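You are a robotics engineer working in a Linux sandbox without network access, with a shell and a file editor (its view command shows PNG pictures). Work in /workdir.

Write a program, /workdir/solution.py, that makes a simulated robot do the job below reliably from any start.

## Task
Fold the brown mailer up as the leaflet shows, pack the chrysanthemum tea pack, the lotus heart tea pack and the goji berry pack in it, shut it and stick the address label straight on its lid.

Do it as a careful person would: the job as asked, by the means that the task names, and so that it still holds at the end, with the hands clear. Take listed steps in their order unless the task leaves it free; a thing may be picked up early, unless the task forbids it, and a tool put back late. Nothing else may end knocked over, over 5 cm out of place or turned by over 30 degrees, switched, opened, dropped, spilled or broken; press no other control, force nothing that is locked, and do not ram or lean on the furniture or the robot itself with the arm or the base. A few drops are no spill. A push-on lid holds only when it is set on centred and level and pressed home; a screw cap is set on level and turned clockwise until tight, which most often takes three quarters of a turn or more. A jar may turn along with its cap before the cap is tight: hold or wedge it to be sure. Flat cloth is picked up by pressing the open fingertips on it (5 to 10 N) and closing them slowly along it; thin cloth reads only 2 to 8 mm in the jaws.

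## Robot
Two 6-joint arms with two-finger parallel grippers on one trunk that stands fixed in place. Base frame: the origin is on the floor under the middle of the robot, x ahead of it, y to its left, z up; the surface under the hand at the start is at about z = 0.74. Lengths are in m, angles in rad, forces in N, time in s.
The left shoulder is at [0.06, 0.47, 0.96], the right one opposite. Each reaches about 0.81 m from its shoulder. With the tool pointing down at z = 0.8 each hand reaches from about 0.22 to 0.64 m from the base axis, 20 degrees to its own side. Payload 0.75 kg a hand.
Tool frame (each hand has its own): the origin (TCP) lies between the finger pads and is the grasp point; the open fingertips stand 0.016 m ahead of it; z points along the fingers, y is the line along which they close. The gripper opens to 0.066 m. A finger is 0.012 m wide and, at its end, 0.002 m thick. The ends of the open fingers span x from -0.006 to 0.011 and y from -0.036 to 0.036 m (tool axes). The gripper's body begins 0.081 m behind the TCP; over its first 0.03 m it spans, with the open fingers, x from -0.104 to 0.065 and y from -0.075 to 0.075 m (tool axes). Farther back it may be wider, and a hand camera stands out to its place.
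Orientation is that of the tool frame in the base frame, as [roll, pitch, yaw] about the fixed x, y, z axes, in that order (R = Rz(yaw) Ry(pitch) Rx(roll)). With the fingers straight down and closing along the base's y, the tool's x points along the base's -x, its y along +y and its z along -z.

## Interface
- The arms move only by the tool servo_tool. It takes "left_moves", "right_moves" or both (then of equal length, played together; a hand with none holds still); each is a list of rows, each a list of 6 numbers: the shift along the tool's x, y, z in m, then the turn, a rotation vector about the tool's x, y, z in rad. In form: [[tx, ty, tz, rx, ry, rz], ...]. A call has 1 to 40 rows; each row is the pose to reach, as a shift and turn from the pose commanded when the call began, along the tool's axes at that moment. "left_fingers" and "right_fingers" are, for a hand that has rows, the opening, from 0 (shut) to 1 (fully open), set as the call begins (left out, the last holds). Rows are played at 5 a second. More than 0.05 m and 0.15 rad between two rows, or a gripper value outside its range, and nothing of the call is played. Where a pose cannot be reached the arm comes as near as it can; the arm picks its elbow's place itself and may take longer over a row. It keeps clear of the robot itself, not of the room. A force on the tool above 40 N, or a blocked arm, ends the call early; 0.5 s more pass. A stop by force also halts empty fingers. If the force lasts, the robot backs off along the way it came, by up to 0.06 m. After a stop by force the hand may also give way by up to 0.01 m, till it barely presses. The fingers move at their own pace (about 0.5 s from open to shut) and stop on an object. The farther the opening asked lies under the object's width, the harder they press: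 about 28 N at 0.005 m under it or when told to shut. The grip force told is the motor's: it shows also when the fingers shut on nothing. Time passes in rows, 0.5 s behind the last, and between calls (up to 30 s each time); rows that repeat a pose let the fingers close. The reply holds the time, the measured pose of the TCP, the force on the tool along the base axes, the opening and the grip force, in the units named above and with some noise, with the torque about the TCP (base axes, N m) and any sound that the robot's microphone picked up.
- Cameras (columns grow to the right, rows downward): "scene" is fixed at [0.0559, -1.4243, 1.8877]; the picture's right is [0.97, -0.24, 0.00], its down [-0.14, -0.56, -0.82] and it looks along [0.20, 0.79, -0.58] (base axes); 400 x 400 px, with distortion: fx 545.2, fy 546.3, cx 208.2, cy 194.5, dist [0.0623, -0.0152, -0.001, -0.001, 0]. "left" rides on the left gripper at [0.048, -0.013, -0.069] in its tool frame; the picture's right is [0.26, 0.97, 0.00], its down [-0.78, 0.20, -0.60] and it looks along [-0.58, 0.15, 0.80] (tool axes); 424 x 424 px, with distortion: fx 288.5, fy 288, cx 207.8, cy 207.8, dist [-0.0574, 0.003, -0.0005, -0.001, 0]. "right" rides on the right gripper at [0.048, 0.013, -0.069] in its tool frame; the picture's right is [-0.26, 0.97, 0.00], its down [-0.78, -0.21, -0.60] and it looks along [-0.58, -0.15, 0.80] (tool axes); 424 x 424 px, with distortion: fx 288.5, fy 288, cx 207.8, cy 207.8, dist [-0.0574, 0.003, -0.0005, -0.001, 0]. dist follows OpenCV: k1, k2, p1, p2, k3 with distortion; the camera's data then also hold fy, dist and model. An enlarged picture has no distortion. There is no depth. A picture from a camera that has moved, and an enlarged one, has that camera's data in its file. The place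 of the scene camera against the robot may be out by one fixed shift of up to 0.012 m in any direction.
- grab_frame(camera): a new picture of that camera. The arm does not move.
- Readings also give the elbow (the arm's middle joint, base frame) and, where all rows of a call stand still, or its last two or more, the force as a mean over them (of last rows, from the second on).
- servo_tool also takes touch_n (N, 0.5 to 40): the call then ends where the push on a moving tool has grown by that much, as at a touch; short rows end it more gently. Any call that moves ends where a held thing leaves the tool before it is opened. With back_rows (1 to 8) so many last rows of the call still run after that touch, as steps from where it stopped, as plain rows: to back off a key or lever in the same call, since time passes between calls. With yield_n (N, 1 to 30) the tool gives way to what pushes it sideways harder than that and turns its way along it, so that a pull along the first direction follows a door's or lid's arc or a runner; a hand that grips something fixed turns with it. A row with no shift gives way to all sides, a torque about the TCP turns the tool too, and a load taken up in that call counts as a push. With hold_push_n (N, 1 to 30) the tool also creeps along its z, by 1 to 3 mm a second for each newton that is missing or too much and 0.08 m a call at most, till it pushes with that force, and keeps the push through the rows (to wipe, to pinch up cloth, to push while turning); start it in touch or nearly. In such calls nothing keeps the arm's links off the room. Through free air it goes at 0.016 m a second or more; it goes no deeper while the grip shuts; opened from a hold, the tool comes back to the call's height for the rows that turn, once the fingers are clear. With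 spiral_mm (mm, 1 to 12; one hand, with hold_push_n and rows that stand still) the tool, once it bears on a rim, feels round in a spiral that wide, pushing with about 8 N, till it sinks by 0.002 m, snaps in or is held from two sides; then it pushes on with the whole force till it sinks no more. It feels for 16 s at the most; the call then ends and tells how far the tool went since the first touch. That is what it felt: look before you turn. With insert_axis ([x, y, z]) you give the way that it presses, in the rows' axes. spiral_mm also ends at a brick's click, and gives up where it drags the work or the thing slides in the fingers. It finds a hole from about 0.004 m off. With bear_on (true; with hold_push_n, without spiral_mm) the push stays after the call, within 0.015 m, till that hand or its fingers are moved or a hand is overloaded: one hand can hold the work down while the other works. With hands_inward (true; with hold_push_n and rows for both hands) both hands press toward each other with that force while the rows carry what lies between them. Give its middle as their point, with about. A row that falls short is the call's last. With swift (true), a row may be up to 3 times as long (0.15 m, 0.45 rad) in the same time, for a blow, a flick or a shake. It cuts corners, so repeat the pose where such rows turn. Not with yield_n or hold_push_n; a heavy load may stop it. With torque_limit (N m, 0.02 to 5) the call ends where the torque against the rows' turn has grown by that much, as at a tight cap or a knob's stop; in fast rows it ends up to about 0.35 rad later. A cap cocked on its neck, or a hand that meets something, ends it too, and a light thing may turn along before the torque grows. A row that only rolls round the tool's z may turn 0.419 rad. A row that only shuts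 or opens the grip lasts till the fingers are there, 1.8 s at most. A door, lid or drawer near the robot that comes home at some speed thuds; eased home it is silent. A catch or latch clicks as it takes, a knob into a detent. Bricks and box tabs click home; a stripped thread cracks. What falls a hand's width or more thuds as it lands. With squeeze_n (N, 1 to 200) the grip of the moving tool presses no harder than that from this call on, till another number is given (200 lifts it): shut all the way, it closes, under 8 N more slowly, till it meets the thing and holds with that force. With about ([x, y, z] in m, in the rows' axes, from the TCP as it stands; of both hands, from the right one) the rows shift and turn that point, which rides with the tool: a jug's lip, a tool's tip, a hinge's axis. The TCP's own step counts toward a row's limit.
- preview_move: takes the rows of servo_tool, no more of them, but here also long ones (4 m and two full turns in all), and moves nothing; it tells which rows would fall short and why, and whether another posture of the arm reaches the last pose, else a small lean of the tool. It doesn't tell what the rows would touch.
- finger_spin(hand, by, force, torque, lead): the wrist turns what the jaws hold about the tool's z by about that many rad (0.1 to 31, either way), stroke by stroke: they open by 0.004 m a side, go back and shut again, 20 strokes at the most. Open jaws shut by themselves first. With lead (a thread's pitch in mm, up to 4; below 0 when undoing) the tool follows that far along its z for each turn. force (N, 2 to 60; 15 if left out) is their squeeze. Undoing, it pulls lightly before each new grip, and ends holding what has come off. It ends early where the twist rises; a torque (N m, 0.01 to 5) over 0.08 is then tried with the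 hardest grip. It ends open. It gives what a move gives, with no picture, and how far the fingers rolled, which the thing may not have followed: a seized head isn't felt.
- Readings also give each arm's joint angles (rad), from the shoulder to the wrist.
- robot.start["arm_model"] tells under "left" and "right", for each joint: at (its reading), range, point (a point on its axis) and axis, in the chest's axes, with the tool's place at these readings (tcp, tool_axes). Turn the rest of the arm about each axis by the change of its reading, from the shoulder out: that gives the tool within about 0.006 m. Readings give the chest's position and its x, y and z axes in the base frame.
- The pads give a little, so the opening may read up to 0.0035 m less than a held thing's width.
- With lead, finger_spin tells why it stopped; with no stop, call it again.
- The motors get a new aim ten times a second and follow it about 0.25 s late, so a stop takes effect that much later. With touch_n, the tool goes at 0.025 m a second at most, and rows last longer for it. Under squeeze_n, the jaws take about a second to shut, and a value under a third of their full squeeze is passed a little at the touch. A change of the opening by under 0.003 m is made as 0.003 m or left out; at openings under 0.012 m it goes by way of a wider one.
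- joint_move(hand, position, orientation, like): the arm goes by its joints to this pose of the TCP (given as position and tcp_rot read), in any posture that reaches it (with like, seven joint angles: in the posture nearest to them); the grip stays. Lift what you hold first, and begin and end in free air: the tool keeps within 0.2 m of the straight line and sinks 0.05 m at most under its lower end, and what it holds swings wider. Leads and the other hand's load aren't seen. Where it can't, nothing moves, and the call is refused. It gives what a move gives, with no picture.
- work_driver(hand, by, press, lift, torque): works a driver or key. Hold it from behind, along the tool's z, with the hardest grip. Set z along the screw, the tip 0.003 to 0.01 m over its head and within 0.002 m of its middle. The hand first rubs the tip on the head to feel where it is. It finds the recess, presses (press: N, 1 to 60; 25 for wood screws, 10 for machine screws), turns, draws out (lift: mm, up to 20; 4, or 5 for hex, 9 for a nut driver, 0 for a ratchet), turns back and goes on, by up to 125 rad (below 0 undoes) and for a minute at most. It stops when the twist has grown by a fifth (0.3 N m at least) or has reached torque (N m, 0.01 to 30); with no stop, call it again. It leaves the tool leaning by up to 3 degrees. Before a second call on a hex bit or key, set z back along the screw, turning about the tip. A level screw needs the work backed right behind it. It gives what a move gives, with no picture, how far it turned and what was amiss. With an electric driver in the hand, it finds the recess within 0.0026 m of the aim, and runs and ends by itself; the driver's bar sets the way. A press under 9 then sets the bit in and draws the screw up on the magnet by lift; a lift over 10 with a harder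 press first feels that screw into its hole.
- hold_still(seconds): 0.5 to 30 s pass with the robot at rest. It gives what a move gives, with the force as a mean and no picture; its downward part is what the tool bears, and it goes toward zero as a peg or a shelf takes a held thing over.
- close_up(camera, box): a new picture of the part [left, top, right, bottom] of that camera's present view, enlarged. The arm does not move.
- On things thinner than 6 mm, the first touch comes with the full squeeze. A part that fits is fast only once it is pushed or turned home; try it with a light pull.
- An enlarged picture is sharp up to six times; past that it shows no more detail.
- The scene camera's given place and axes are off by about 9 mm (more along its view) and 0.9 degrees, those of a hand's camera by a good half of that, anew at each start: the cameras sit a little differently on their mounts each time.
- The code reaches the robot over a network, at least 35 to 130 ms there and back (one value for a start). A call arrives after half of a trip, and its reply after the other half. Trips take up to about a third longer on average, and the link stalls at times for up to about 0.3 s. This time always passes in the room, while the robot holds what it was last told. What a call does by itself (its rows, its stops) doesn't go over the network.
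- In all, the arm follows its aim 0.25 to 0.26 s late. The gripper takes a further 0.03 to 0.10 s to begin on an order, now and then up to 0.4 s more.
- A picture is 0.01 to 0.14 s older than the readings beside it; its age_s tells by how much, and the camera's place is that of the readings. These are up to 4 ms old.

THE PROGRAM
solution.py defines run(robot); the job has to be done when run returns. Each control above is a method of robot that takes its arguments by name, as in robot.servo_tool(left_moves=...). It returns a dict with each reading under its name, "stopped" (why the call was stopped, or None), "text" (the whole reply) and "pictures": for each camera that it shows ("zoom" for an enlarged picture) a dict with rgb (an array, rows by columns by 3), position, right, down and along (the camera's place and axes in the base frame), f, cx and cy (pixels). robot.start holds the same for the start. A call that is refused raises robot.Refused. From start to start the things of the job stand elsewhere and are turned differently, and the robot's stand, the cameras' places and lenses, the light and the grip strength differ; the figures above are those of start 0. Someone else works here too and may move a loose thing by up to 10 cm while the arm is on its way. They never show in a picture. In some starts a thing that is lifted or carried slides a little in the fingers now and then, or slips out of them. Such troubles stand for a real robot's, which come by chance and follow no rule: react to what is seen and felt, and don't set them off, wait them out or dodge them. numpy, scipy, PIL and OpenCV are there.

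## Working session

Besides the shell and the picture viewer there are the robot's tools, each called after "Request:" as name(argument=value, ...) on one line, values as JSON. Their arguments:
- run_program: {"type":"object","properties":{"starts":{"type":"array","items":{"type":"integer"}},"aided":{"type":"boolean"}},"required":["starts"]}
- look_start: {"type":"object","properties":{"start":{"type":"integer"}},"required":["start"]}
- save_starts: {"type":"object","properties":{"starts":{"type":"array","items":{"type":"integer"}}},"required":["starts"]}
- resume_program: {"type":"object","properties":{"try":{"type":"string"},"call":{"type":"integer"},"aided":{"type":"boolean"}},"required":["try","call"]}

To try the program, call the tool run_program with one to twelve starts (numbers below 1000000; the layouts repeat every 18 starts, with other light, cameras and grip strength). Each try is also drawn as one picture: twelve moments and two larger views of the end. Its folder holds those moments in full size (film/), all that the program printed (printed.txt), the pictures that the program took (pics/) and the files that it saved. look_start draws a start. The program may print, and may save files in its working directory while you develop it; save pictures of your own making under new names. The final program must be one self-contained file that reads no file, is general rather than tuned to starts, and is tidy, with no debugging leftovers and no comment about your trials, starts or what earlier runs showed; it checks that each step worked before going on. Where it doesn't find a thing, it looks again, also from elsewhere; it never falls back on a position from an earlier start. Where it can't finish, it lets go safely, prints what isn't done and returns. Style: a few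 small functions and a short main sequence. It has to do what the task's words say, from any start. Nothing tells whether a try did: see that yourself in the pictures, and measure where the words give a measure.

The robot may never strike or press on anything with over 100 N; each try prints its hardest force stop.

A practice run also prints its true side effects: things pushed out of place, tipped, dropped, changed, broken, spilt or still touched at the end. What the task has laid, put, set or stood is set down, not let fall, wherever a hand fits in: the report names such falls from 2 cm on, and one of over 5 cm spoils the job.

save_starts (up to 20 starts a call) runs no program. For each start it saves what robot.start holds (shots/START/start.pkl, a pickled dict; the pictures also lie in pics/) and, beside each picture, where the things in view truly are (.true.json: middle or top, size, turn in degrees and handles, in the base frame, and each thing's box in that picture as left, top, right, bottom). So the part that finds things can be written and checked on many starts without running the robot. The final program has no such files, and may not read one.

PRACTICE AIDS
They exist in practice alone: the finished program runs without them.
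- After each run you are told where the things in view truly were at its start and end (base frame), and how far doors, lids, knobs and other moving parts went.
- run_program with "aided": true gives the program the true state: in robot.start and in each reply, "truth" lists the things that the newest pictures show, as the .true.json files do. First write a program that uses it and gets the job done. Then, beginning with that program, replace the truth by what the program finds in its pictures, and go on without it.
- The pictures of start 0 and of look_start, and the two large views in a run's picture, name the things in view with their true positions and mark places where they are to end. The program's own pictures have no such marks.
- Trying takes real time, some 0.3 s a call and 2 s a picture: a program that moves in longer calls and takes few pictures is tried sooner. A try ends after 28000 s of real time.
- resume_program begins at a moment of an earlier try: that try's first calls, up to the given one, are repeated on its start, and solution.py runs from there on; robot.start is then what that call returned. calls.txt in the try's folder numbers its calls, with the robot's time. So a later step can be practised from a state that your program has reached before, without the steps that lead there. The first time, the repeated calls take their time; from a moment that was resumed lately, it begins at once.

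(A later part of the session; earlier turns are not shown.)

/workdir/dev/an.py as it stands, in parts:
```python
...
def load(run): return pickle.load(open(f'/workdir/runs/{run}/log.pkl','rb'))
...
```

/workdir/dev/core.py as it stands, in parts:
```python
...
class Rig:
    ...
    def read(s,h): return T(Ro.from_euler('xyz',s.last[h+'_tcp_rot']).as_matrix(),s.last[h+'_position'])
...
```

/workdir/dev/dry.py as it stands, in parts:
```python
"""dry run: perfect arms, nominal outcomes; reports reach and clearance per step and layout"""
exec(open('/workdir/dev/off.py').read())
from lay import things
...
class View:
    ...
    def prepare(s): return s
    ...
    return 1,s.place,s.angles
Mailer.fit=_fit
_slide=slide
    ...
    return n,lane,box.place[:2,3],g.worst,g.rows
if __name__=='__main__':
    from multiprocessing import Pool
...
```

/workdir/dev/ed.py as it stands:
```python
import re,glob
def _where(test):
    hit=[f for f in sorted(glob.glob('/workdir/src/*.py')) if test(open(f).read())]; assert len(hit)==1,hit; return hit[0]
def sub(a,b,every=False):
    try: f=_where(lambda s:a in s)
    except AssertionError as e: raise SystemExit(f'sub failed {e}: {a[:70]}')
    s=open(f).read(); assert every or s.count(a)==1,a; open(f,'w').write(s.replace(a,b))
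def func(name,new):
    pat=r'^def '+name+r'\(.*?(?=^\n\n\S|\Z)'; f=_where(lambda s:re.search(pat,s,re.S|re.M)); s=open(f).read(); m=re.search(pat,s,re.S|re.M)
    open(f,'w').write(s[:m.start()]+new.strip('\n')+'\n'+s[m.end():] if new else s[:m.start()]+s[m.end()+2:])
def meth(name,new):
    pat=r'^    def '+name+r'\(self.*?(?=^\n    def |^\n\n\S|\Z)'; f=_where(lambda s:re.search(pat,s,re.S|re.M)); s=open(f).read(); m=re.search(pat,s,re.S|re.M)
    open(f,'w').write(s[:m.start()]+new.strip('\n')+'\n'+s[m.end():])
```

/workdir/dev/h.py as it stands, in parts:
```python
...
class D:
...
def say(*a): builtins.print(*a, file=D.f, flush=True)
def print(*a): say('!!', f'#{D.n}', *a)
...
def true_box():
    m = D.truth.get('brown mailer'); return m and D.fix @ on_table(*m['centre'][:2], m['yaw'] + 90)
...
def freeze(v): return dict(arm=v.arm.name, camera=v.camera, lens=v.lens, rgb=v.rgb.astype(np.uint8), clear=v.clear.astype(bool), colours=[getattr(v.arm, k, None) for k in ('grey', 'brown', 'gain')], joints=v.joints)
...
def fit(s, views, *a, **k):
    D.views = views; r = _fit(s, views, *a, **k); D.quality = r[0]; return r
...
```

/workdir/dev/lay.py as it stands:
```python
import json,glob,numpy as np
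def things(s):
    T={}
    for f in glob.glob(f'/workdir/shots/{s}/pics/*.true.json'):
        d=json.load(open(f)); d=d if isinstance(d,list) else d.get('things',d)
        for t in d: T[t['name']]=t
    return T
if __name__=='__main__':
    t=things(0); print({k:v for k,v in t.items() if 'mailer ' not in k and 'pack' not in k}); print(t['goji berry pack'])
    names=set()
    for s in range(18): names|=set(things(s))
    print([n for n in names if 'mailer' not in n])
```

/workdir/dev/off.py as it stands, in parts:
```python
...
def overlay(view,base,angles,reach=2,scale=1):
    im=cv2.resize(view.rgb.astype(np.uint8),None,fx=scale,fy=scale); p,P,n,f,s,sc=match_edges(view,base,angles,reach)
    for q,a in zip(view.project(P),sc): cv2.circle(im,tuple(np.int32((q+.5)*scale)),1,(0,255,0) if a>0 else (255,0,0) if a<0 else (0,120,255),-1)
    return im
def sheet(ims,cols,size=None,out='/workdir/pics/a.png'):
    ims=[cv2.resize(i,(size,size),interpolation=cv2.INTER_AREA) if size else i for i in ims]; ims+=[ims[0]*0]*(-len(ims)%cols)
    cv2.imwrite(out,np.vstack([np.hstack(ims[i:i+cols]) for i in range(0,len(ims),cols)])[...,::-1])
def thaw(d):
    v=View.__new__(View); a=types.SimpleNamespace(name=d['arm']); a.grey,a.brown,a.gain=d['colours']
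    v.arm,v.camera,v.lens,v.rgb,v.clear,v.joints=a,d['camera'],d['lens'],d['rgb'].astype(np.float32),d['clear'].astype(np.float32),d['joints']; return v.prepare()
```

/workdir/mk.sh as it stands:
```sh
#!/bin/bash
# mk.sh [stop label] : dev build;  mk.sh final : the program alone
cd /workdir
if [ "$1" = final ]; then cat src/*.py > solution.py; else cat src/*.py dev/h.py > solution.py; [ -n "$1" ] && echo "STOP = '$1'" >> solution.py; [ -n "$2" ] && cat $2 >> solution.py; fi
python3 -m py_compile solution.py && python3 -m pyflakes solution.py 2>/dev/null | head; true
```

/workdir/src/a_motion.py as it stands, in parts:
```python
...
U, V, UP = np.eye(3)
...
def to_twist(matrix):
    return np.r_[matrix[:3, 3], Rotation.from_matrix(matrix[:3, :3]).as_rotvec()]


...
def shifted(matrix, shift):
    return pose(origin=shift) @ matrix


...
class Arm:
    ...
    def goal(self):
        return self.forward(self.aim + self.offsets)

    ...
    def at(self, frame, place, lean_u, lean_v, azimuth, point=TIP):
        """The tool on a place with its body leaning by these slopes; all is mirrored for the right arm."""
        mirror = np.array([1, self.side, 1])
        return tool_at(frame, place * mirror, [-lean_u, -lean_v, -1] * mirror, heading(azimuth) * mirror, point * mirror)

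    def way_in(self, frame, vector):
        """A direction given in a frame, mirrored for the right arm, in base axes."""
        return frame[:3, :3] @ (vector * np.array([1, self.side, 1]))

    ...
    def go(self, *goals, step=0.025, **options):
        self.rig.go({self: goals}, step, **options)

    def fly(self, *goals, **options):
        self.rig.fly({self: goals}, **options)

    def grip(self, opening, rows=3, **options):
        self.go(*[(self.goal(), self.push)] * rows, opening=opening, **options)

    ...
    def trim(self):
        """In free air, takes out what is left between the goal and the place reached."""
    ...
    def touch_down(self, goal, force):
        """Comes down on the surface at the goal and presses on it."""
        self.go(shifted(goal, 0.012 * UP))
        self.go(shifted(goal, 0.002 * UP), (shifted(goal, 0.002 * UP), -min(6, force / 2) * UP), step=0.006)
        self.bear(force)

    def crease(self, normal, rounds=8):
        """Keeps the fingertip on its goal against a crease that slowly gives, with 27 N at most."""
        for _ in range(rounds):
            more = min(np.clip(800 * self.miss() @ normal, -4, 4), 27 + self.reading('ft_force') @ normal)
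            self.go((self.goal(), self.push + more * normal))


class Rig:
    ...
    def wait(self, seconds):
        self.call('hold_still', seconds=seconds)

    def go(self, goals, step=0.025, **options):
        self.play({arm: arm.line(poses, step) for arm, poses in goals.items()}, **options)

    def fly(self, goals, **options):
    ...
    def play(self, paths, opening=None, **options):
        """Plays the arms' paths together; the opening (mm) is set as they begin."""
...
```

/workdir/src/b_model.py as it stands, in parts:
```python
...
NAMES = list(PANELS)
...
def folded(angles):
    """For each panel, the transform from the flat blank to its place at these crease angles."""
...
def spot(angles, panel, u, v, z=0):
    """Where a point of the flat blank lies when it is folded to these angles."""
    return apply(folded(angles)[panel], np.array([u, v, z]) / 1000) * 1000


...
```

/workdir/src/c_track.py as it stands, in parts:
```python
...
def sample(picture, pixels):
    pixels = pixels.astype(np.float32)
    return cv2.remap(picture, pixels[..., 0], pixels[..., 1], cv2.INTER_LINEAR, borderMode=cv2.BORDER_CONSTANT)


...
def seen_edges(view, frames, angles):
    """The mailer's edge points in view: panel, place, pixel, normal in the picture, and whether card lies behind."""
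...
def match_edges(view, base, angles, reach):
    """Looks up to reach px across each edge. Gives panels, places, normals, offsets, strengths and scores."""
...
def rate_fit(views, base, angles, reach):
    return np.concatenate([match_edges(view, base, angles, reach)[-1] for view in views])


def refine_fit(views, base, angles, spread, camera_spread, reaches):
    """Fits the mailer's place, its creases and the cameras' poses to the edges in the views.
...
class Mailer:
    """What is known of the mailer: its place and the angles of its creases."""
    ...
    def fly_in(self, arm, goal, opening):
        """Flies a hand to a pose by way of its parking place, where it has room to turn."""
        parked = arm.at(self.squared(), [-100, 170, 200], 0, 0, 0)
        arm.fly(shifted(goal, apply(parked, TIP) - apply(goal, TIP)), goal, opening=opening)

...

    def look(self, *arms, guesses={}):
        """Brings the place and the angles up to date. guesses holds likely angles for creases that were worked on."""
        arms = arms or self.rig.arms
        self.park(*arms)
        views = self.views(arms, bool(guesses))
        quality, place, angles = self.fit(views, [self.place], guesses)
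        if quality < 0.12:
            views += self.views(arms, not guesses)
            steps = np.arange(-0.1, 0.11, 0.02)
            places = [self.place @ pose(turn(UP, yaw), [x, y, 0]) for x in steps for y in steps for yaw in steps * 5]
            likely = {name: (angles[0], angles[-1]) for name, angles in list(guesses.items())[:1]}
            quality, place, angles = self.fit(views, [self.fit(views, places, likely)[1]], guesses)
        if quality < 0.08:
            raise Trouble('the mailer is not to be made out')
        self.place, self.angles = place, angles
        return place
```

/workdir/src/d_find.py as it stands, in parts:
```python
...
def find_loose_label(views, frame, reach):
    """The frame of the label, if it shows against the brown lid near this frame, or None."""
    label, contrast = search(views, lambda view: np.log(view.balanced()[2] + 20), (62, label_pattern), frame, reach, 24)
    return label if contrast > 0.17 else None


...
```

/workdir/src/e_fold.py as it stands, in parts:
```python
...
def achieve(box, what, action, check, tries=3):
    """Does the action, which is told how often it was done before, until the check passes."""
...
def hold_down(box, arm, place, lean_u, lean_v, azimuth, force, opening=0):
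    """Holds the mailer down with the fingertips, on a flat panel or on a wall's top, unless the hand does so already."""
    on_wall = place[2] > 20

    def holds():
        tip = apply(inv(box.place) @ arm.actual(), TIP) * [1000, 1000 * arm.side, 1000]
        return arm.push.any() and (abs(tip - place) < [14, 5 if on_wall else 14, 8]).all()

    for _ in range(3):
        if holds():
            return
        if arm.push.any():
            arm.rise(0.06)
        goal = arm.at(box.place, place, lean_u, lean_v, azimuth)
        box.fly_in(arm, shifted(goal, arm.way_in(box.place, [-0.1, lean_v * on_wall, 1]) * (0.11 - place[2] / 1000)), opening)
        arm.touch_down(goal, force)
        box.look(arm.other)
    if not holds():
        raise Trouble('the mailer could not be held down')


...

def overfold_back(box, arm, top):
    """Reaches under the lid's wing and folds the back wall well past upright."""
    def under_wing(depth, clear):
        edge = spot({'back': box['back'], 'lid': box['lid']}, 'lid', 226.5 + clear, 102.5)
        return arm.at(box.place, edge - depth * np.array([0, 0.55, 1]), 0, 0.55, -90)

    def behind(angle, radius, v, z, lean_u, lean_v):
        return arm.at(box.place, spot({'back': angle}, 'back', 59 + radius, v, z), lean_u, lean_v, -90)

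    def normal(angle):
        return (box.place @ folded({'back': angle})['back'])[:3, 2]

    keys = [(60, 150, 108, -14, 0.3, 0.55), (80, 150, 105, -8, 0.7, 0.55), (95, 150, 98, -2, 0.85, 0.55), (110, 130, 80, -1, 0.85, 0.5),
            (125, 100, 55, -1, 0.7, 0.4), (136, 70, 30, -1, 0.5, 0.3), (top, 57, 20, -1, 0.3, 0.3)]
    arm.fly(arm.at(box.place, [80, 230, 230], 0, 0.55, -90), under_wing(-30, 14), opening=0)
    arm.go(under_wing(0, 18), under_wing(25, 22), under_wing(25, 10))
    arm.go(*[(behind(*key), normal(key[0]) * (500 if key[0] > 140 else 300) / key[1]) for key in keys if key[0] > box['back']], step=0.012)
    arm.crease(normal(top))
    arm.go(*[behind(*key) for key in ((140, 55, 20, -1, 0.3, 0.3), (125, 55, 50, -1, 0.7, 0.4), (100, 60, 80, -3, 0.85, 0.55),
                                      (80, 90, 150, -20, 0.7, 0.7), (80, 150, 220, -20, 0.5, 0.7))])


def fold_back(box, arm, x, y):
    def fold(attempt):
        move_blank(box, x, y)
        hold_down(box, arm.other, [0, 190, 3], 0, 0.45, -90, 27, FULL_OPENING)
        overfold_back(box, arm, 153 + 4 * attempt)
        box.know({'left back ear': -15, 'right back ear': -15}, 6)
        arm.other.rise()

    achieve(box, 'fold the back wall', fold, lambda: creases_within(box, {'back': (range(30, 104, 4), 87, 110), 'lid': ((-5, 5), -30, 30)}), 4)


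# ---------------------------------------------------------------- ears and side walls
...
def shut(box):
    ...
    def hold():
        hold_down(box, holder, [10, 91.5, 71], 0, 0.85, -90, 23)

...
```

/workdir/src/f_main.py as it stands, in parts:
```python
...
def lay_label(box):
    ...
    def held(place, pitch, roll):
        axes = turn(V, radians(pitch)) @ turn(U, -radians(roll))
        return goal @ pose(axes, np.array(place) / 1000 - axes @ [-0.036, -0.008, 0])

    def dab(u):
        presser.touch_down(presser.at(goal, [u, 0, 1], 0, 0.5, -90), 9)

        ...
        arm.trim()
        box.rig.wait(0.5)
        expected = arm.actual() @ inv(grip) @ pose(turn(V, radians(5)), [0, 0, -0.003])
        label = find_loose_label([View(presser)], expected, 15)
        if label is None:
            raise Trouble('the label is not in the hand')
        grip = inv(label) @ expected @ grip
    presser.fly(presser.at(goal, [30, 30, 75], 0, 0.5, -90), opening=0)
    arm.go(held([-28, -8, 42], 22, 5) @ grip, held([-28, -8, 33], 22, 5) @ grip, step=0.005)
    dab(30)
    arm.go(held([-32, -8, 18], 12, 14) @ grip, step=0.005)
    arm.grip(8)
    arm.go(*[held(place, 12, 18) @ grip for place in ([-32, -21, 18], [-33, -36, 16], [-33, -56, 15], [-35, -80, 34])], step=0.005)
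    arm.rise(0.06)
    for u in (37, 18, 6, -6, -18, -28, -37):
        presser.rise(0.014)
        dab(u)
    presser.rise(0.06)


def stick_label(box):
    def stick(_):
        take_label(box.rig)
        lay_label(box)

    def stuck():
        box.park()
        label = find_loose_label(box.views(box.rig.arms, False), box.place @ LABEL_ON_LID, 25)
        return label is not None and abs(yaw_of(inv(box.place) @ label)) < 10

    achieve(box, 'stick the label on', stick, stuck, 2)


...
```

```bash
cd /workdir && cat > /tmp/e.py <<'P'
from ed import *
func('overfold_back', '''def overfold_back(box, arm, top):
    """Reaches under the lid's wing, or behind the wall if that is steep already, and folds it well past upright."""
    start = box['back']

    def under_wing(depth, clear):
        edge = spot({'back': start, 'lid': box['lid']}, 'lid', 226.5 + clear, 102.5)
        return arm.at(box.place, edge - depth * np.array([0, 0.55, 1]), 0, 0.55, -90)

    def behind(angle, radius, v, z, lean_u, lean_v):
        return arm.at(box.place, spot({'back': angle}, 'back', 59 + radius, v, z), lean_u, lean_v, -90)

    def normal(angle):
        return (box.place @ folded({'back': angle})['back'])[:3, 2]

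    def way_out(rest):
        return [(140, 55, 20, -1, 0.3, 0.3), (125, 55, 50, -1, 0.7, 0.4), (100, 60, 80, -3, 0.85, 0.55),
                (rest, 90, 150, -20, 0.7, 0.7), (rest, 150, 220, -20, 0.5, 0.7)]

    if start < 58:
        arm.fly(arm.at(box.place, [80, 230, 230], 0, 0.55, -90), under_wing(-30, 14), opening=0)
        arm.go(under_wing(0, 18), under_wing(25, 22), under_wing(25, 10))
        keys = [(60, 150, 108, -14, 0.3, 0.55), (80, 150, 105, -8, 0.7, 0.55), (95, 150, 98, -2, 0.85, 0.55),
                (110, 130, 80, -1, 0.85, 0.5), (125, 100, 55, -1, 0.7, 0.4), (136, 70, 30, -1, 0.5, 0.3)]
    else:
        *keys, near, far = way_out(min(start, 80))
        arm.fly(arm.at(box.place, [80, 230, 230], 0, 0.55, -90), behind(*far), opening=0)
        arm.go(behind(*near))
        keys.reverse()
    keys.append((top, 57, 20, -1, 0.3, 0.3))
    arm.go(*[(behind(*key), normal(key[0]) * (500 if key[0] > 140 else 300) / key[1]) for key in keys], step=0.012)
    arm.crease(normal(top))
    arm.go(*[behind(*key) for key in way_out(80)])
''')
sub("{'back': (range(30, 104, 4), 87, 110), 'lid'", "{'back': (range(30, 104, 4), 86, 110), 'lid'")
P
PYTHONPATH=$PYTHONPATH:dev python3 /tmp/e.py; sed -n '/fold the left wing/,$p' runs/073_start27/log.txt | cut -c1-110 | head -14; sed -n '/fold the left wing/,/stick_label/p' runs/073_start22/log.txt | grep -v "^ *#.*\]  F" | cut -c1-150
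```

```text
.fold the left wing @425 t697
  #433 q0.26 mv[3 -1 -0] err[1 -0 -0]  F27
  #445 q0.27 mv[-0 -0 -0] err[0 0 -1] LW=93 F26
.fold the right wing @448 t742
  #455 q0.27 mv[-1 -1 0] err[0 -0 -0]  F24
  #467 q0.27 mv[-1 3 0] err[-1 3 -0] RW=82 F24
  #479 q0.27 mv[-0 -1 0] err[-1 3 -0] RW=84 F23
  #491 q0.28 mv[-0 -0 0] err[-1 3 -0] RW=60 F23
!! #495 Stopped: could not fold the right wing. Not done: fold the mailer, pack the teas, shut the lid, stick 
end t 839.6 calls 495
.fold the left wing @409 t689
  #428 q0.25 mv[-0 1 0] err[0 0 -0] LW=91 F19
.fold the right wing @431 t734
  #450 q0.34 mv[-1 2 -0] err[-1 1 -0] RW=90 F21
pack_teas @453 t779
.pack the chrysanthemum pack @456 t785
  inbox {'chry': -29} true chry[-1 -28 180]z11
.pack the lotus heart pack @481 t822
  inbox {'chry': -53, 'lotu': 53} true chry[0 -52 -177]z11 lotu[6 55 176]z11
.pack the goji berry pack @514 t867
  inbox {'chry': -53, 'lotu': 56, 'goji': 2} true chry[0 -53 -177]z11 lotu[5 58 175]z11 goji[3 3 -0]z11
shut @541 t914
.fold the tuck flap @545 t920
  #564 q0.22 mv[-0 1 -0] err[-0 1 -1] tuck=57/54 F23
.shut the lid @565 t959
  #582 q0.29 mv[-18 -3 4] err[1 -1 -1] lid=85 tuck=88 RW=89/121 F23
  #590 q0.26 mv[-1 1 -0] err[1 -0 -1] RW=89/121 F25
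  #610 q0.30 mv[-1 1 0] err[0 -0 0] lid=90 tuck=86 RW=89/131 F25
stick_label @611 t1058
```

```bash
cd /workdir && awk '$1>=565 && $1<=577' runs/073_start22/trace.txt | grep -v "park\|views" | cut -c1-120; for s in 2 57 35 33 29 23 24; do echo "$s $(grep -m1 'wait<push_lid' runs/073_start$s/trace.txt | cut -d' ' -f3-| cut -c1-60) | $(grep -m1 'wait<tuck_in' runs/073_start$s/trace.txt | sed 's/.* r\[/r[/' | cut -c1-70)"; done; awk '$1>=566 && $1<=572' runs/073_start24/trace.txt | cut -c1-120
```

```text
565 wait<shut r[ 10 -91 70] F[ 1 1 22] w0 box[0 -1 1]
566 push_lid<close l[ 90 111 181] F[-6 3 -1] w0 box[0 -1 1]
567 push_lid<close l[ 81 12 159] F[-8 6 1] w0 box[0 -1 1]
568 push_lid<close l[-15 12 123] F[ 6 -5 0] w0 box[0 -1 1] lid=54 RW=100
569 wait<push_lid r[ 10 -91 70] F[-1 0 23] w0 box[0 -1 1]
570 push_lid<close l[ 14 0 191] F[ 3 -4 0] w0 box[0 -1 1] back=91 lid=29 RW=96
571 tuck_in<close l[-20 1 185] F[ 4 -6 0] w66 box[0 -1 1]
572 tuck_in<close l[-43 0 84] F[ 6 8 16] w66 box[-5 -1 3] lid=74 RW=133 tuck=102
573 wait<tuck_in r[ 9 -92 70] F[ 0 -1 23] w0 box[-5 -1 3] RW=135
574 close<achieve r[ 11 -130 116] F[ 4 3 -2] w0 box[-17 -4 5] lid=86 RW=121 tuck=93
575 rise<close l[-64 0 126] F[-1 0 -2] w66 box[-20 -2 5]
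2 r[ 10 -92 70] F[-1 -1 22] w0 box[1 1 1] | r[ 9 -93 69] F[ 0 0 21] w0 box[-3 2 3]
57 r[ 9 -93 71] F[ 1 -1 23] w0 box[-1 1 0] | r[ 8 -93 70] F[ 0 -1 21] w0 box[-5 2 2]
35 r[ 9 -91 71] F[ 0 0 21] w0 box[0 1 1] | r[ 9 -92 70] F[ 1 0 20] w0 box[-5 2 3]
33 r[ 10 -90 71] F[ 0 0 17] w0 box[0 0 1] | r[ 12 -92 71] F[ 1 -2 17] w0 box[-4 1 2]
29 r[ 9 -92 71] F[ 0 -1 24] w0 box[1 -0 -0] RW=91 | r[ 9 -92 70] F[-1 -1 23] w0 box[-3 1 2]
23 r[ 9 -90 71] F[ 1 -1 23] w0 box[0 1 -0] | r[ 8 -90 70] F[ 0 0 25] w0 box[-5 1 3]
24 r[ 9 -92 69] F[ 1 0 21] w0 box[-1 0 1] | r[ 10 -95 68] F[ 2 0 20] w0 box[-2 0 -0]
566 push_lid<close l[-15 10 123] F[ 6 -3 0] w0 box[-0 0 1] RW=99 lid=53
567 wait<push_lid r[ 9 -92 69] F[ 1 0 21] w0 box[-1 0 1]
568 push_lid<close l[ 13 -1 189] F[ 4 -5 -1] w0 box[-1 0 1] back=91 RW=95 lid=29
569 tuck_in<close l[-21 -1 185] F[ 5 -6 1] w66 box[-1 0 1]
570 tuck_in<close l[-46 0 80] F[-3 4 -1] w66 box[-7 2 4] RW=92 lid=80 tuck=98 stopped in row 25 (right hand): the force 
572 back_off<achieve l[-46 2 78] F[-1 0 2] w66 box[-7 2 4]
```

```bash
cd /workdir && python3 - <<'P'
exec(open('dev/off.py').read())
ims=[]
for n in ('0467','0491'):
    L=pickle.load(open(f'runs/073_start27/look_{n}.pkl','rb')); ims+=[overlay(thaw(v),*L['fit']) for v in L['views']]
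sheet(ims,4,330)
P
```

```text
(no output)
```

View /workdir/pics/a.png

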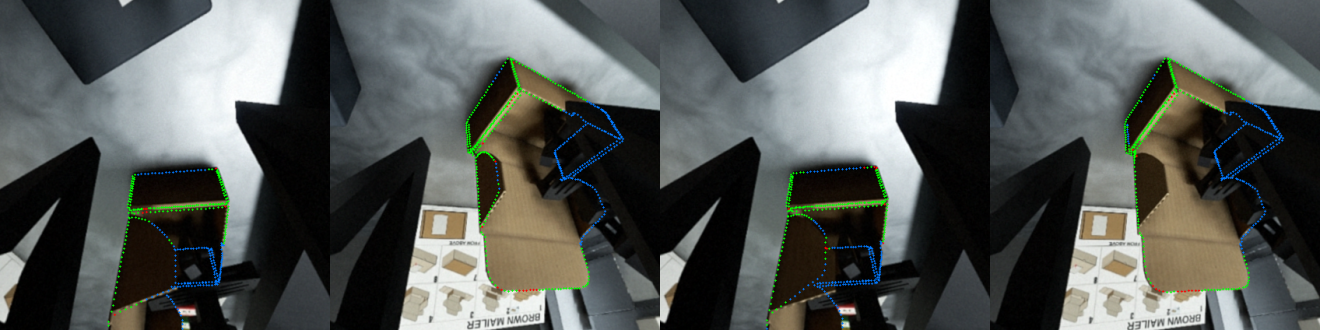

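```bash
cd /workdir
cat > /tmp/e.py <<'P'
from ed import *
sub("""        goal = arm.at(box.place, place, lean_u, lean_v, azimuth)
        box.fly_in(arm, shifted(goal, arm.way_in(box.place, [-0.1, lean_v * on_wall, 1]) * (0.11 - place[2] / 1000)), opening)
        arm.touch_down(goal, force)
""", """        box.fly_in(arm, shifted(goal(), arm.way_in(box.place, [-0.1, lean_v * on_wall, 1]) * (0.11 - place[2] / 1000)), opening)
        if on_wall:
            arm.go(shifted(goal(), 0.012 * UP))
            box.sight(arm)
            arm.go(shifted(goal(), 0.012 * UP))
            arm.trim()
        arm.touch_down(goal(), force)
""")
sub("""    def holds():
        tip = apply""", """    def goal():
        return arm.at(box.place, place, lean_u, lean_v, azimuth)

    def holds():
        tip = apply""")
sub("""    def look(self, *arms, guesses={}):""", """    def sight(self, arm):
        \"\"\"Corrects the place from a hand's own close view, in which the errors of that arm's joints cancel.\"\"\"
        self.rig.wait(0.5)
        quality, place, _ = self.fit([View(arm).prepare()], [self.place], {})
        if quality > 0.1 and norm(place[:3, 3] - self.place[:3, 3]) < 0.007:
            self.place = place

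    def look(self, *arms, guesses={}):""")
sub("hold_down(box, holder, [10, 91.5, 71], 0, 0.85, -90, 23)", "hold_down(box, holder, [8, 93, 71], 0, 0.88, -90, 23)")
P
PYTHONPATH=$PYTHONPATH:dev python3 /tmp/e.py; cat >> dev/h.py <<'P'
_sight = Mailer.sight
def sight(s, arm):
    if D.target: return
    before = s.place; _sight(s, arm); b = true_box()
    pickle.dump(dict(place=before, angles=dict(s.angles), views=[freeze(v) for v in D.views], fit=(s.place, s.angles)), open(f'sight_{D.n:04d}.pkl', 'wb'))
    t = to_twist(inv(before) @ s.place); say(f'  sight q{D.quality:.2f} {t[1] * 1000:.1f}')
Mailer.sight = sight
P
python3 - <<'P'
exec(open('dev/off.py').read())
for n in ('0467','0491'):
    L=pickle.load(open(f'runs/073_start27/look_{n}.pkl','rb')); Vs=[thaw(v) for v in L['views']]; B,A=L['fit']; k=NAMES.index('right wing')
    for i,v in enumerate(Vs):
        print(n,i,[ (a,round(float(m[5][m[0]==k].sum()),1)) for a in (60,75,82,88,92,96,100,105) for m in [match_edges(v,B,{**A,'right wing':a},3)]])
v=Vs[1]; p,P,px,nn,bk=seen_edges(v,B@np.array(list(folded({**A,'right wing':99}).values())),{**A,'right wing':99}); s=np.where(p==k)[0][12:20:3]
for j in s: print(bk[j],sample(v.layers,(px[j]+nn[j]*np.arange(-6,7,2)[:,None])[None])[0].T[:2].round(1).tolist().__repr__().replace('000000','')[:0], np.round(sample(v.layers,(px[j]+nn[j]*np.arange(-6,7,2)[:,None])[None])[0].T[0],1), np.round(np.exp(sample(v.layers,(px[j]+nn[j]*np.arange(-6,7,2)[:,None])[None])[0].T[1])-15))
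P
```

```text
0467 0 [(60, 12.9), (75, 13.2), (82, 12.4), (88, 11.3), (92, 10.6), (96, 10.1), (100, 9.9), (105, 9.7)]
0467 1 [(60, 15.6), (75, 15.0), (82, 17.2), (88, 19.4), (92, 17.5), (96, 14.1), (100, 13.0), (105, 12.4)]
0491 0 [(60, 12.7), (75, 13.1), (82, 13.1), (88, 13.2), (92, 13.2), (96, 12.9), (100, 12.3), (105, 11.4)]
0491 1 [(60, 12.3), (75, 13.9), (82, 15.7), (88, 17.5), (92, 19.7), (96, 19.7), (100, 17.3), (105, 14.0)]
True  [1.1 1.  1.1 1.1 1.1 1.1 1.1] [ 35.  55. 104. 146. 150. 147. 147.]
True  [1.3 1.2 1.2 1.2 1.2 1.1 1.1] [ 34.  46.  96. 138. 146. 143. 141.]
True  [1.3 1.1 1.2 1.2 1.2 1.1 1.1] [ 34.  41.  97. 141. 142. 133. 128.]
```

```bash
cd /workdir && cat > dev/refit.py <<'P'
"""re-runs Mailer.fit on the logged looks with guesses; prints outliers and error statistics"""
exec(open('/workdir/dev/off.py').read())
import collections,os
cv2.setNumThreads(1)
def one(p):
    L=pickle.load(open(p,'rb'))
    if not L['guesses']: return []
    b=Mailer(None,L['place']); b.angles,b.play=L['angles'],L['play']; t=time.process_time()
    q,B,A=b.fit([thaw(v) for v in L['views']],[b.place],L['guesses']); t=time.process_time()-t
    return [(p.split('start')[1].replace('/look_','#')[:-4],n.replace('left ','').replace('right ',''),L['true'][1].get(n),L['fit'][1][n],A[n],q,t) for n in L['guesses']]
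if __name__=='__main__':
    from multiprocessing import Pool
    F=[p for r in sys.argv[1].split(',') for p in sorted(glob.glob(f'/workdir/runs/{r}_start*/look_*.pkl'))]
    R=[r for rs in Pool(os.cpu_count()).map(one,F,8) for r in rs]; pickle.dump(R,open('/tmp/refit.pkl','wb'))
    E=collections.defaultdict(list)
    for w,n,t,o,a,q,c in R:
        if t is not None: E[n].append((o-t,a-t))
    for n,e in E.items(): e=np.array(e); print(n,len(e),'old rms %.1f >4:%d'%(np.sqrt((e[:,0]**2).mean()),(abs(e[:,0])>4).sum()),'new rms %.1f >4:%d'%(np.sqrt((e[:,1]**2).mean()),(abs(e[:,1])>4).sum()),end=' | ')
    print('\ncpu max',max(r[-1] for r in R)); print(' '.join(f'{w} {n} {t if t is None else round(t)}:{o:.0f}>{a:.0f};' for w,n,t,o,a,q,c in R if abs(o-a)>3 and n not in('top','inner')))
P
cat > /tmp/e.py <<'P'
from ed import *
meth('fit', '''    def fit(self, views, places, guesses):
        """The best fit from all these places and guessed angles: how well it fits, the place and the angles."""
        def refined(views, start, reaches):
            views = [copy.copy(view) for view in views]
            place, angles, _ = refine_fit(views, *start, spread, [0.001] * 3 + [0.004] * 3, reaches)
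            scores = rate_fit(views, place, angles, 2)
            return scores.sum(), scores.sum() / max(50, np.count_nonzero(scores)), place, angles, views

        starts = [(place, {**self.angles, **dict(zip(guesses, angles))})
                  for place in places for angles in itertools.product(*guesses.values())]
        starts.sort(key=lambda start: -rate_fit(views, *start, 6).sum())
        spread = np.r_[0.01, 0.01, 0.1, radians([8 if name in guesses else self.play[name] for name in NAMES[1:]])]
        _, quality, place, angles, views = max((refined(views, start, [9, 7, 5, 4, 3, 2, 2]) for start in starts[:10]), key=lambda fit: fit[0])
        for name, likely in guesses.items():
            trials = [{**angles, name: angle} for angle in np.r_[angles[name], min(likely):max(likely):2]]
            angles = max(trials, key=lambda trial: rate_fit(views, place, trial, 2).sum())
        return refined(views, (place, angles), [2, 2])[1:4] if guesses else (quality, place, angles)
''')
P
PYTHONPATH=$PYTHONPATH:dev python3 /tmp/e.py; nproc; time python3 dev/refit.py 073
```

```text
2
back 90 old rms 1.1 >4:0 new rms 1.1 >4:0 | front 24 old rms 0.5 >4:0 new rms 0.5 >4:0 | front ear 22 old rms 0.9 >4:0 new rms 0.8 >4:0 | back ear 11 old rms 1.0 >4:0 new rms 0.9 >4:0 | outer 3 old rms 1.7 >4:0 new rms 1.7 >4:0 | top 3 old rms 9.1 >4:3 new rms 11.6 >4:3 | inner 3 old rms 36.2 >4:3 new rms 35.2 >4:3 | tuck 10 old rms 3.6 >4:2 new rms 3.5 >4:2 | lid 1 old rms 0.9 >4:0 new rms 0.8 >4:0 | 
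cpu max 10.965907240999996
27#0467 wing None:82>88; 27#0491 wing None:60>95; 31#0242 back None:87>82; 31#0242 lid None:1>11;
real	2m32.883s
user	4m55.867s
sys	0m1.548s
```

```bash
cd /workdir && awk '/take_label/{f=1} f' runs/073_start24/trace.txt | head -8 | cut -c1-110; sed -n '/^stick_label/,$p' runs/073_start24/log.txt | grep "  label"; awk '/lay_label/{f=1} f' runs/073_start23/trace.txt | head -14 | cut -c1-110; grep "lay_label" runs/073_start57/trace.txt | sed -n 5,10p | cut -c1-110
```

```text
625 take_label<stick r[ -19 -318 200] F[4 1 0] w42 box[-1 -0 -0] lab[27 -293 -19]z75t0
626 take_label<stick r[ -16 -314 121] F[1 0 2] w42 box[-1 -0 -0] lab[27 -293 -19]z75t0
627 trim<take_label r[ -15 -316 118] F[0 1 2] w42 box[-1 -0 -0] lab[27 -293 -19]z75t0
628 trim<take_label r[ -14 -317 118] F[0 0 1] w42 box[-1 -0 -0] lab[27 -293 -19]z75t0
629 take_label<stick r[ -8 -298 96] F[-1 -5 14] w41 box[-1 -0 -0] lab[27 -293 -19]z75t0
630 trim<take_label r[ -8 -298 96] F[-3 0 16] w40 box[-1 -0 -0] lab[27 -293 -19]z75t0
631 trim<take_label r[ -9 -299 96] F[-2 5 13] w40 box[-1 -0 -0] lab[27 -293 -19]z75t0
632 grip<take_label r[ -8 -301 91] F[-1 0 2] w0 box[-1 -0 -0] lab[27 -293 -19]z75t0
  label [-1 1 -1]
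  label [-1 -0 1]
624 lay_label<stick l[ 17 2 177] F[-5 6 -2] w66 box[-1 1 -1] lab[-33 -380 -36]z145t31
625 lay_label<stick r[-32 -29 129] F[-3 -2 3] w0 box[-1 1 -1] lab[4 5 3]z124t14
626 lay_label<stick r[-32 -28 114] F[-3 -2 2] w0 box[-1 1 -1] lab[3 6 3]z107t15
629 lay_label<stick r[-28 -34 113] F[0 0 1] w0 box[-1 1 -1] lab[5 0 4]z99t24
632 lay_label<stick l[ 28 9 138] F[ 4 -6 -1] w0 box[-1 1 -1] lab[4 -1 4]z97t24
633 lay_label<stick r[-25 -35 99] F[-1 -2 2] w0 box[-1 1 -1] lab[7 -0 4]z86t24
634 touch_down<dab l[ 28 -18 75] F[-2 6 1] w0 box[-1 1 -1] lab[7 -0 7]z86t32
635 touch_down<dab l[ 27 -22 70] F[ 0 0 12] w0 box[-1 1 -1] lab[7 -2 12]z86t49
636 bear<touch_down l[ 27 -22 70] F[-2 3 8] w0 box[-1 1 -1] lab[7 -2 12]z86t49
637 lay_label<stick r[-27 -34 93] F[ 0 -5 2] w0 box[-1 1 -1] lab[5 -2 8]z83t43
638 grip<lay_label r[-26 -35 91] F[ 3 1 -2] w8 box[-1 1 -1] lab[7 -3 7]z82t43
639 lay_label<stick r[ -31 -105 103] F[ 4 2 -4] w8 box[-1 1 -1] lab[3 -8 7]z70t8
640 rise<lay_label r[ -32 -107 162] F[ 3 3 -2] w8 box[-1 1 -1] lab[3 -8 7]z70t8
641 rise<lay_label l[ 26 -19 80] F[ 1 -1 -3] w0 box[-1 1 -1] lab[3 -8 7]z66t2
607 trim<lay_label r[-30 -28 114] F[-1 -1 -3] w0 box[-1 1 0] lab[10 1 1]z110t9
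610 lay_label<stick r[-32 -30 112] F[-2 -1 2] w0 box[-1 1 0] lab[6 -1 2]z99t22
613 lay_label<stick l[ 30 9 141] F[ 5 -5 -1] w0 box[-1 1 0] lab[6 -1 2]z99t22
614 lay_label<stick r[-31 -30 98] F[-4 -2 3] w0 box[-1 1 0] lab[7 -1 3]z85t22
617 lay_label<stick r[-36 -30 85] F[-1 -4 -2] w0 box[-1 1 0] lab[2 -1 1]z79t27
618 grip<lay_label r[-36 -30 86] F[ 1 1 -4] w8 box[-1 1 0] lab[2 -1 0]z78t17
```

```bash
cd /workdir && for s in 2 57 35 33 29 22 23; do echo -n "$s: "; awk '/lay_label/{f=1} f' runs/073_start$s/trace.txt | grep -v "trim\|bear" | sed -n 6,11p | sed 's/^[0-9]* [a-z_<]* //; s/ F\[[^]]*\] w[0-9]* box\[[^]]*\] lab/ /; s/  */ /g' | tr '\n' '|'; echo; done; python3 - <<'P'
exec(open('dev/off.py').read())
F=sorted(glob.glob('runs/073_start24/find_label_*.pkl')); L=pickle.load(open(F[2],'rb'))
ims=[thaw(v).rgb.astype(np.uint8) for v in L['views']]
fs=sorted(glob.glob('runs/073_start24/film/*.png')); ims.append(cv2.imread(fs[-1])[...,::-1])
sheet(ims,3,380)
P
```

```text
2: r[-26 -34 97] [9 -1 1]z85t22|l[ 31 -20 80] [9 -1 1]z84t21|l[ 29 -21 69] [8 -2 2]z84t44|r[-31 -34 84] [5 -1 0]z78t24|r[-30 -33 87] [5 -1 0]z79t20|r[ -34 -105 98] [3 -1 0]z69t6|
57: r[-31 -30 98] [7 -1 3]z85t22|l[ 30 -18 78] [7 -1 3]z85t22|l[ 29 -22 70] [6 -2 2]z84t48|r[-36 -30 85] [2 -1 1]z79t27|r[-36 -30 86] [2 -1 0]z78t17|r[ -36 -101 101] [1 -2 0]z68t4|
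35: r[-26 -34 99] [8 2 2]z86t23|l[ 27 -20 79] [9 2 2]z86t23|l[ 27 -22 69] [8 -0 3]z85t48|r[-30 -34 85] [4 -0 0]z78t27|r[-30 -33 88] [4 -0 0]z79t23|r[ -32 -105 100] [2 -0 0]z69t6|
33: r[-28 -35 99] [8 -0 2]z85t23|l[ 29 -20 79] [9 -0 2]z85t23|l[ 27 -22 68] [7 -0 0]z85t51|r[-35 -35 84] [2 -0 0]z78t24|r[-35 -34 88] [2 -0 0]z78t23|r[ -36 -107 100] [-0 0 0]z68t4|
29: r[-26 -29 98] [8 2 1]z85t22|l[ 29 -19 78] [8 2 1]z85t22|l[ 28 -22 69] [7 -0 1]z84t48|r[-32 -29 84] [3 1 -1]z78t25|r[-31 -28 88] [3 1 -1]z78t25|r[ -33 -100 98] [2 1 -1]z68t4|
22: r[-30 -33 99] [4 -0 2]z85t23|l[ 31 -21 81] [4 -0 2]z85t23|l[ 28 -22 70] [3 -0 0]z85t49|r[-36 -34 84] [-1 0 -0]z79t23|r[-34 -33 87] [1 -0 -0]z80t15|r[ -37 -105 101] [-3 -1 -0]z68t3|
23: r[-25 -35 99] [7 -0 4]z86t24|l[ 28 -18 75] [7 -0 7]z86t32|l[ 27 -22 70] [7 -2 12]z86t49|r[-27 -34 93] [5 -2 8]z83t43|r[-26 -35 91] [7 -3 7]z82t43|r[ -31 -105 103] [3 -8 7]z70t8|
```

View /workdir/pics/a.png

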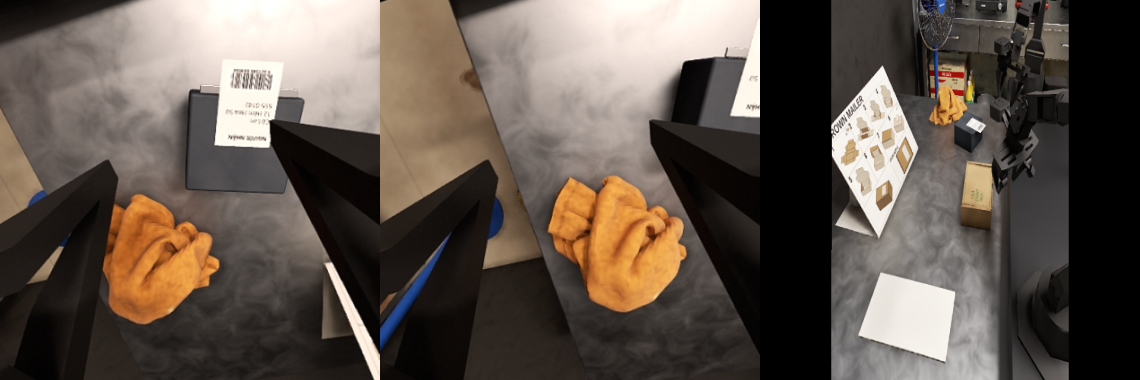

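```bash
cd /workdir && cat > /tmp/e.py <<'P'
from ed import *
sub("""    arm.go(held([-28, -8, 42], 22, 5) @ grip, held([-28, -8, 33], 22, 5) @ grip, step=0.005)
    dab(30)
    arm.go(held([-32, -8, 18], 12, 14) @ grip, step=0.005)
    arm.grip(8)
    arm.go(*[held(place, 12, 18) @ grip for place in ([-32, -21, 18], [-33, -36, 16], [-33, -56, 15], [-35, -80, 34])], step=0.005)
""", """    arm.go(held([-31, -8, 40], 19, 7) @ grip, held([-31, -8, 30], 19, 7) @ grip, step=0.005)
    dab(31)
    arm.go(held([-33, -8, 20], 12, 15) @ grip, step=0.005)
    arm.grip(8)
    arm.go(*[held(place, 12, 18) @ grip for place in ([-43, -9, 19], [-55, -14, 19], [-55, -40, 18], [-45, -80, 36])], step=0.005)
""")
sub("(62, label_pattern), frame, reach, 24)\n    return label if contrast > 0.17", "(62, label_pattern), frame, reach, 24)\n    return label if contrast > 0.26")
sub("achieve(box, 'stick the label on', stick, stuck, 2)", "achieve(box, 'stick the label on', stick, stuck)")
P
PYTHONPATH=$PYTHONPATH:dev python3 /tmp/e.py; sed -i 's/^Mailer.fit=_fit/Mailer.fit=_fit; Mailer.sight=lambda s,a:0/' dev/dry.py; python3 dev/dry.py 0 9 10 11 2>&1 | grep -i "label\|Error\|line\|hold" | cut -c1-200; ./mk.sh
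```

```text
take_label r.feeder ALL 4..4
hold_down<fold r.reach 9:11
fold_wing r.label 10:8
lay_label r.feeder 10:7
```

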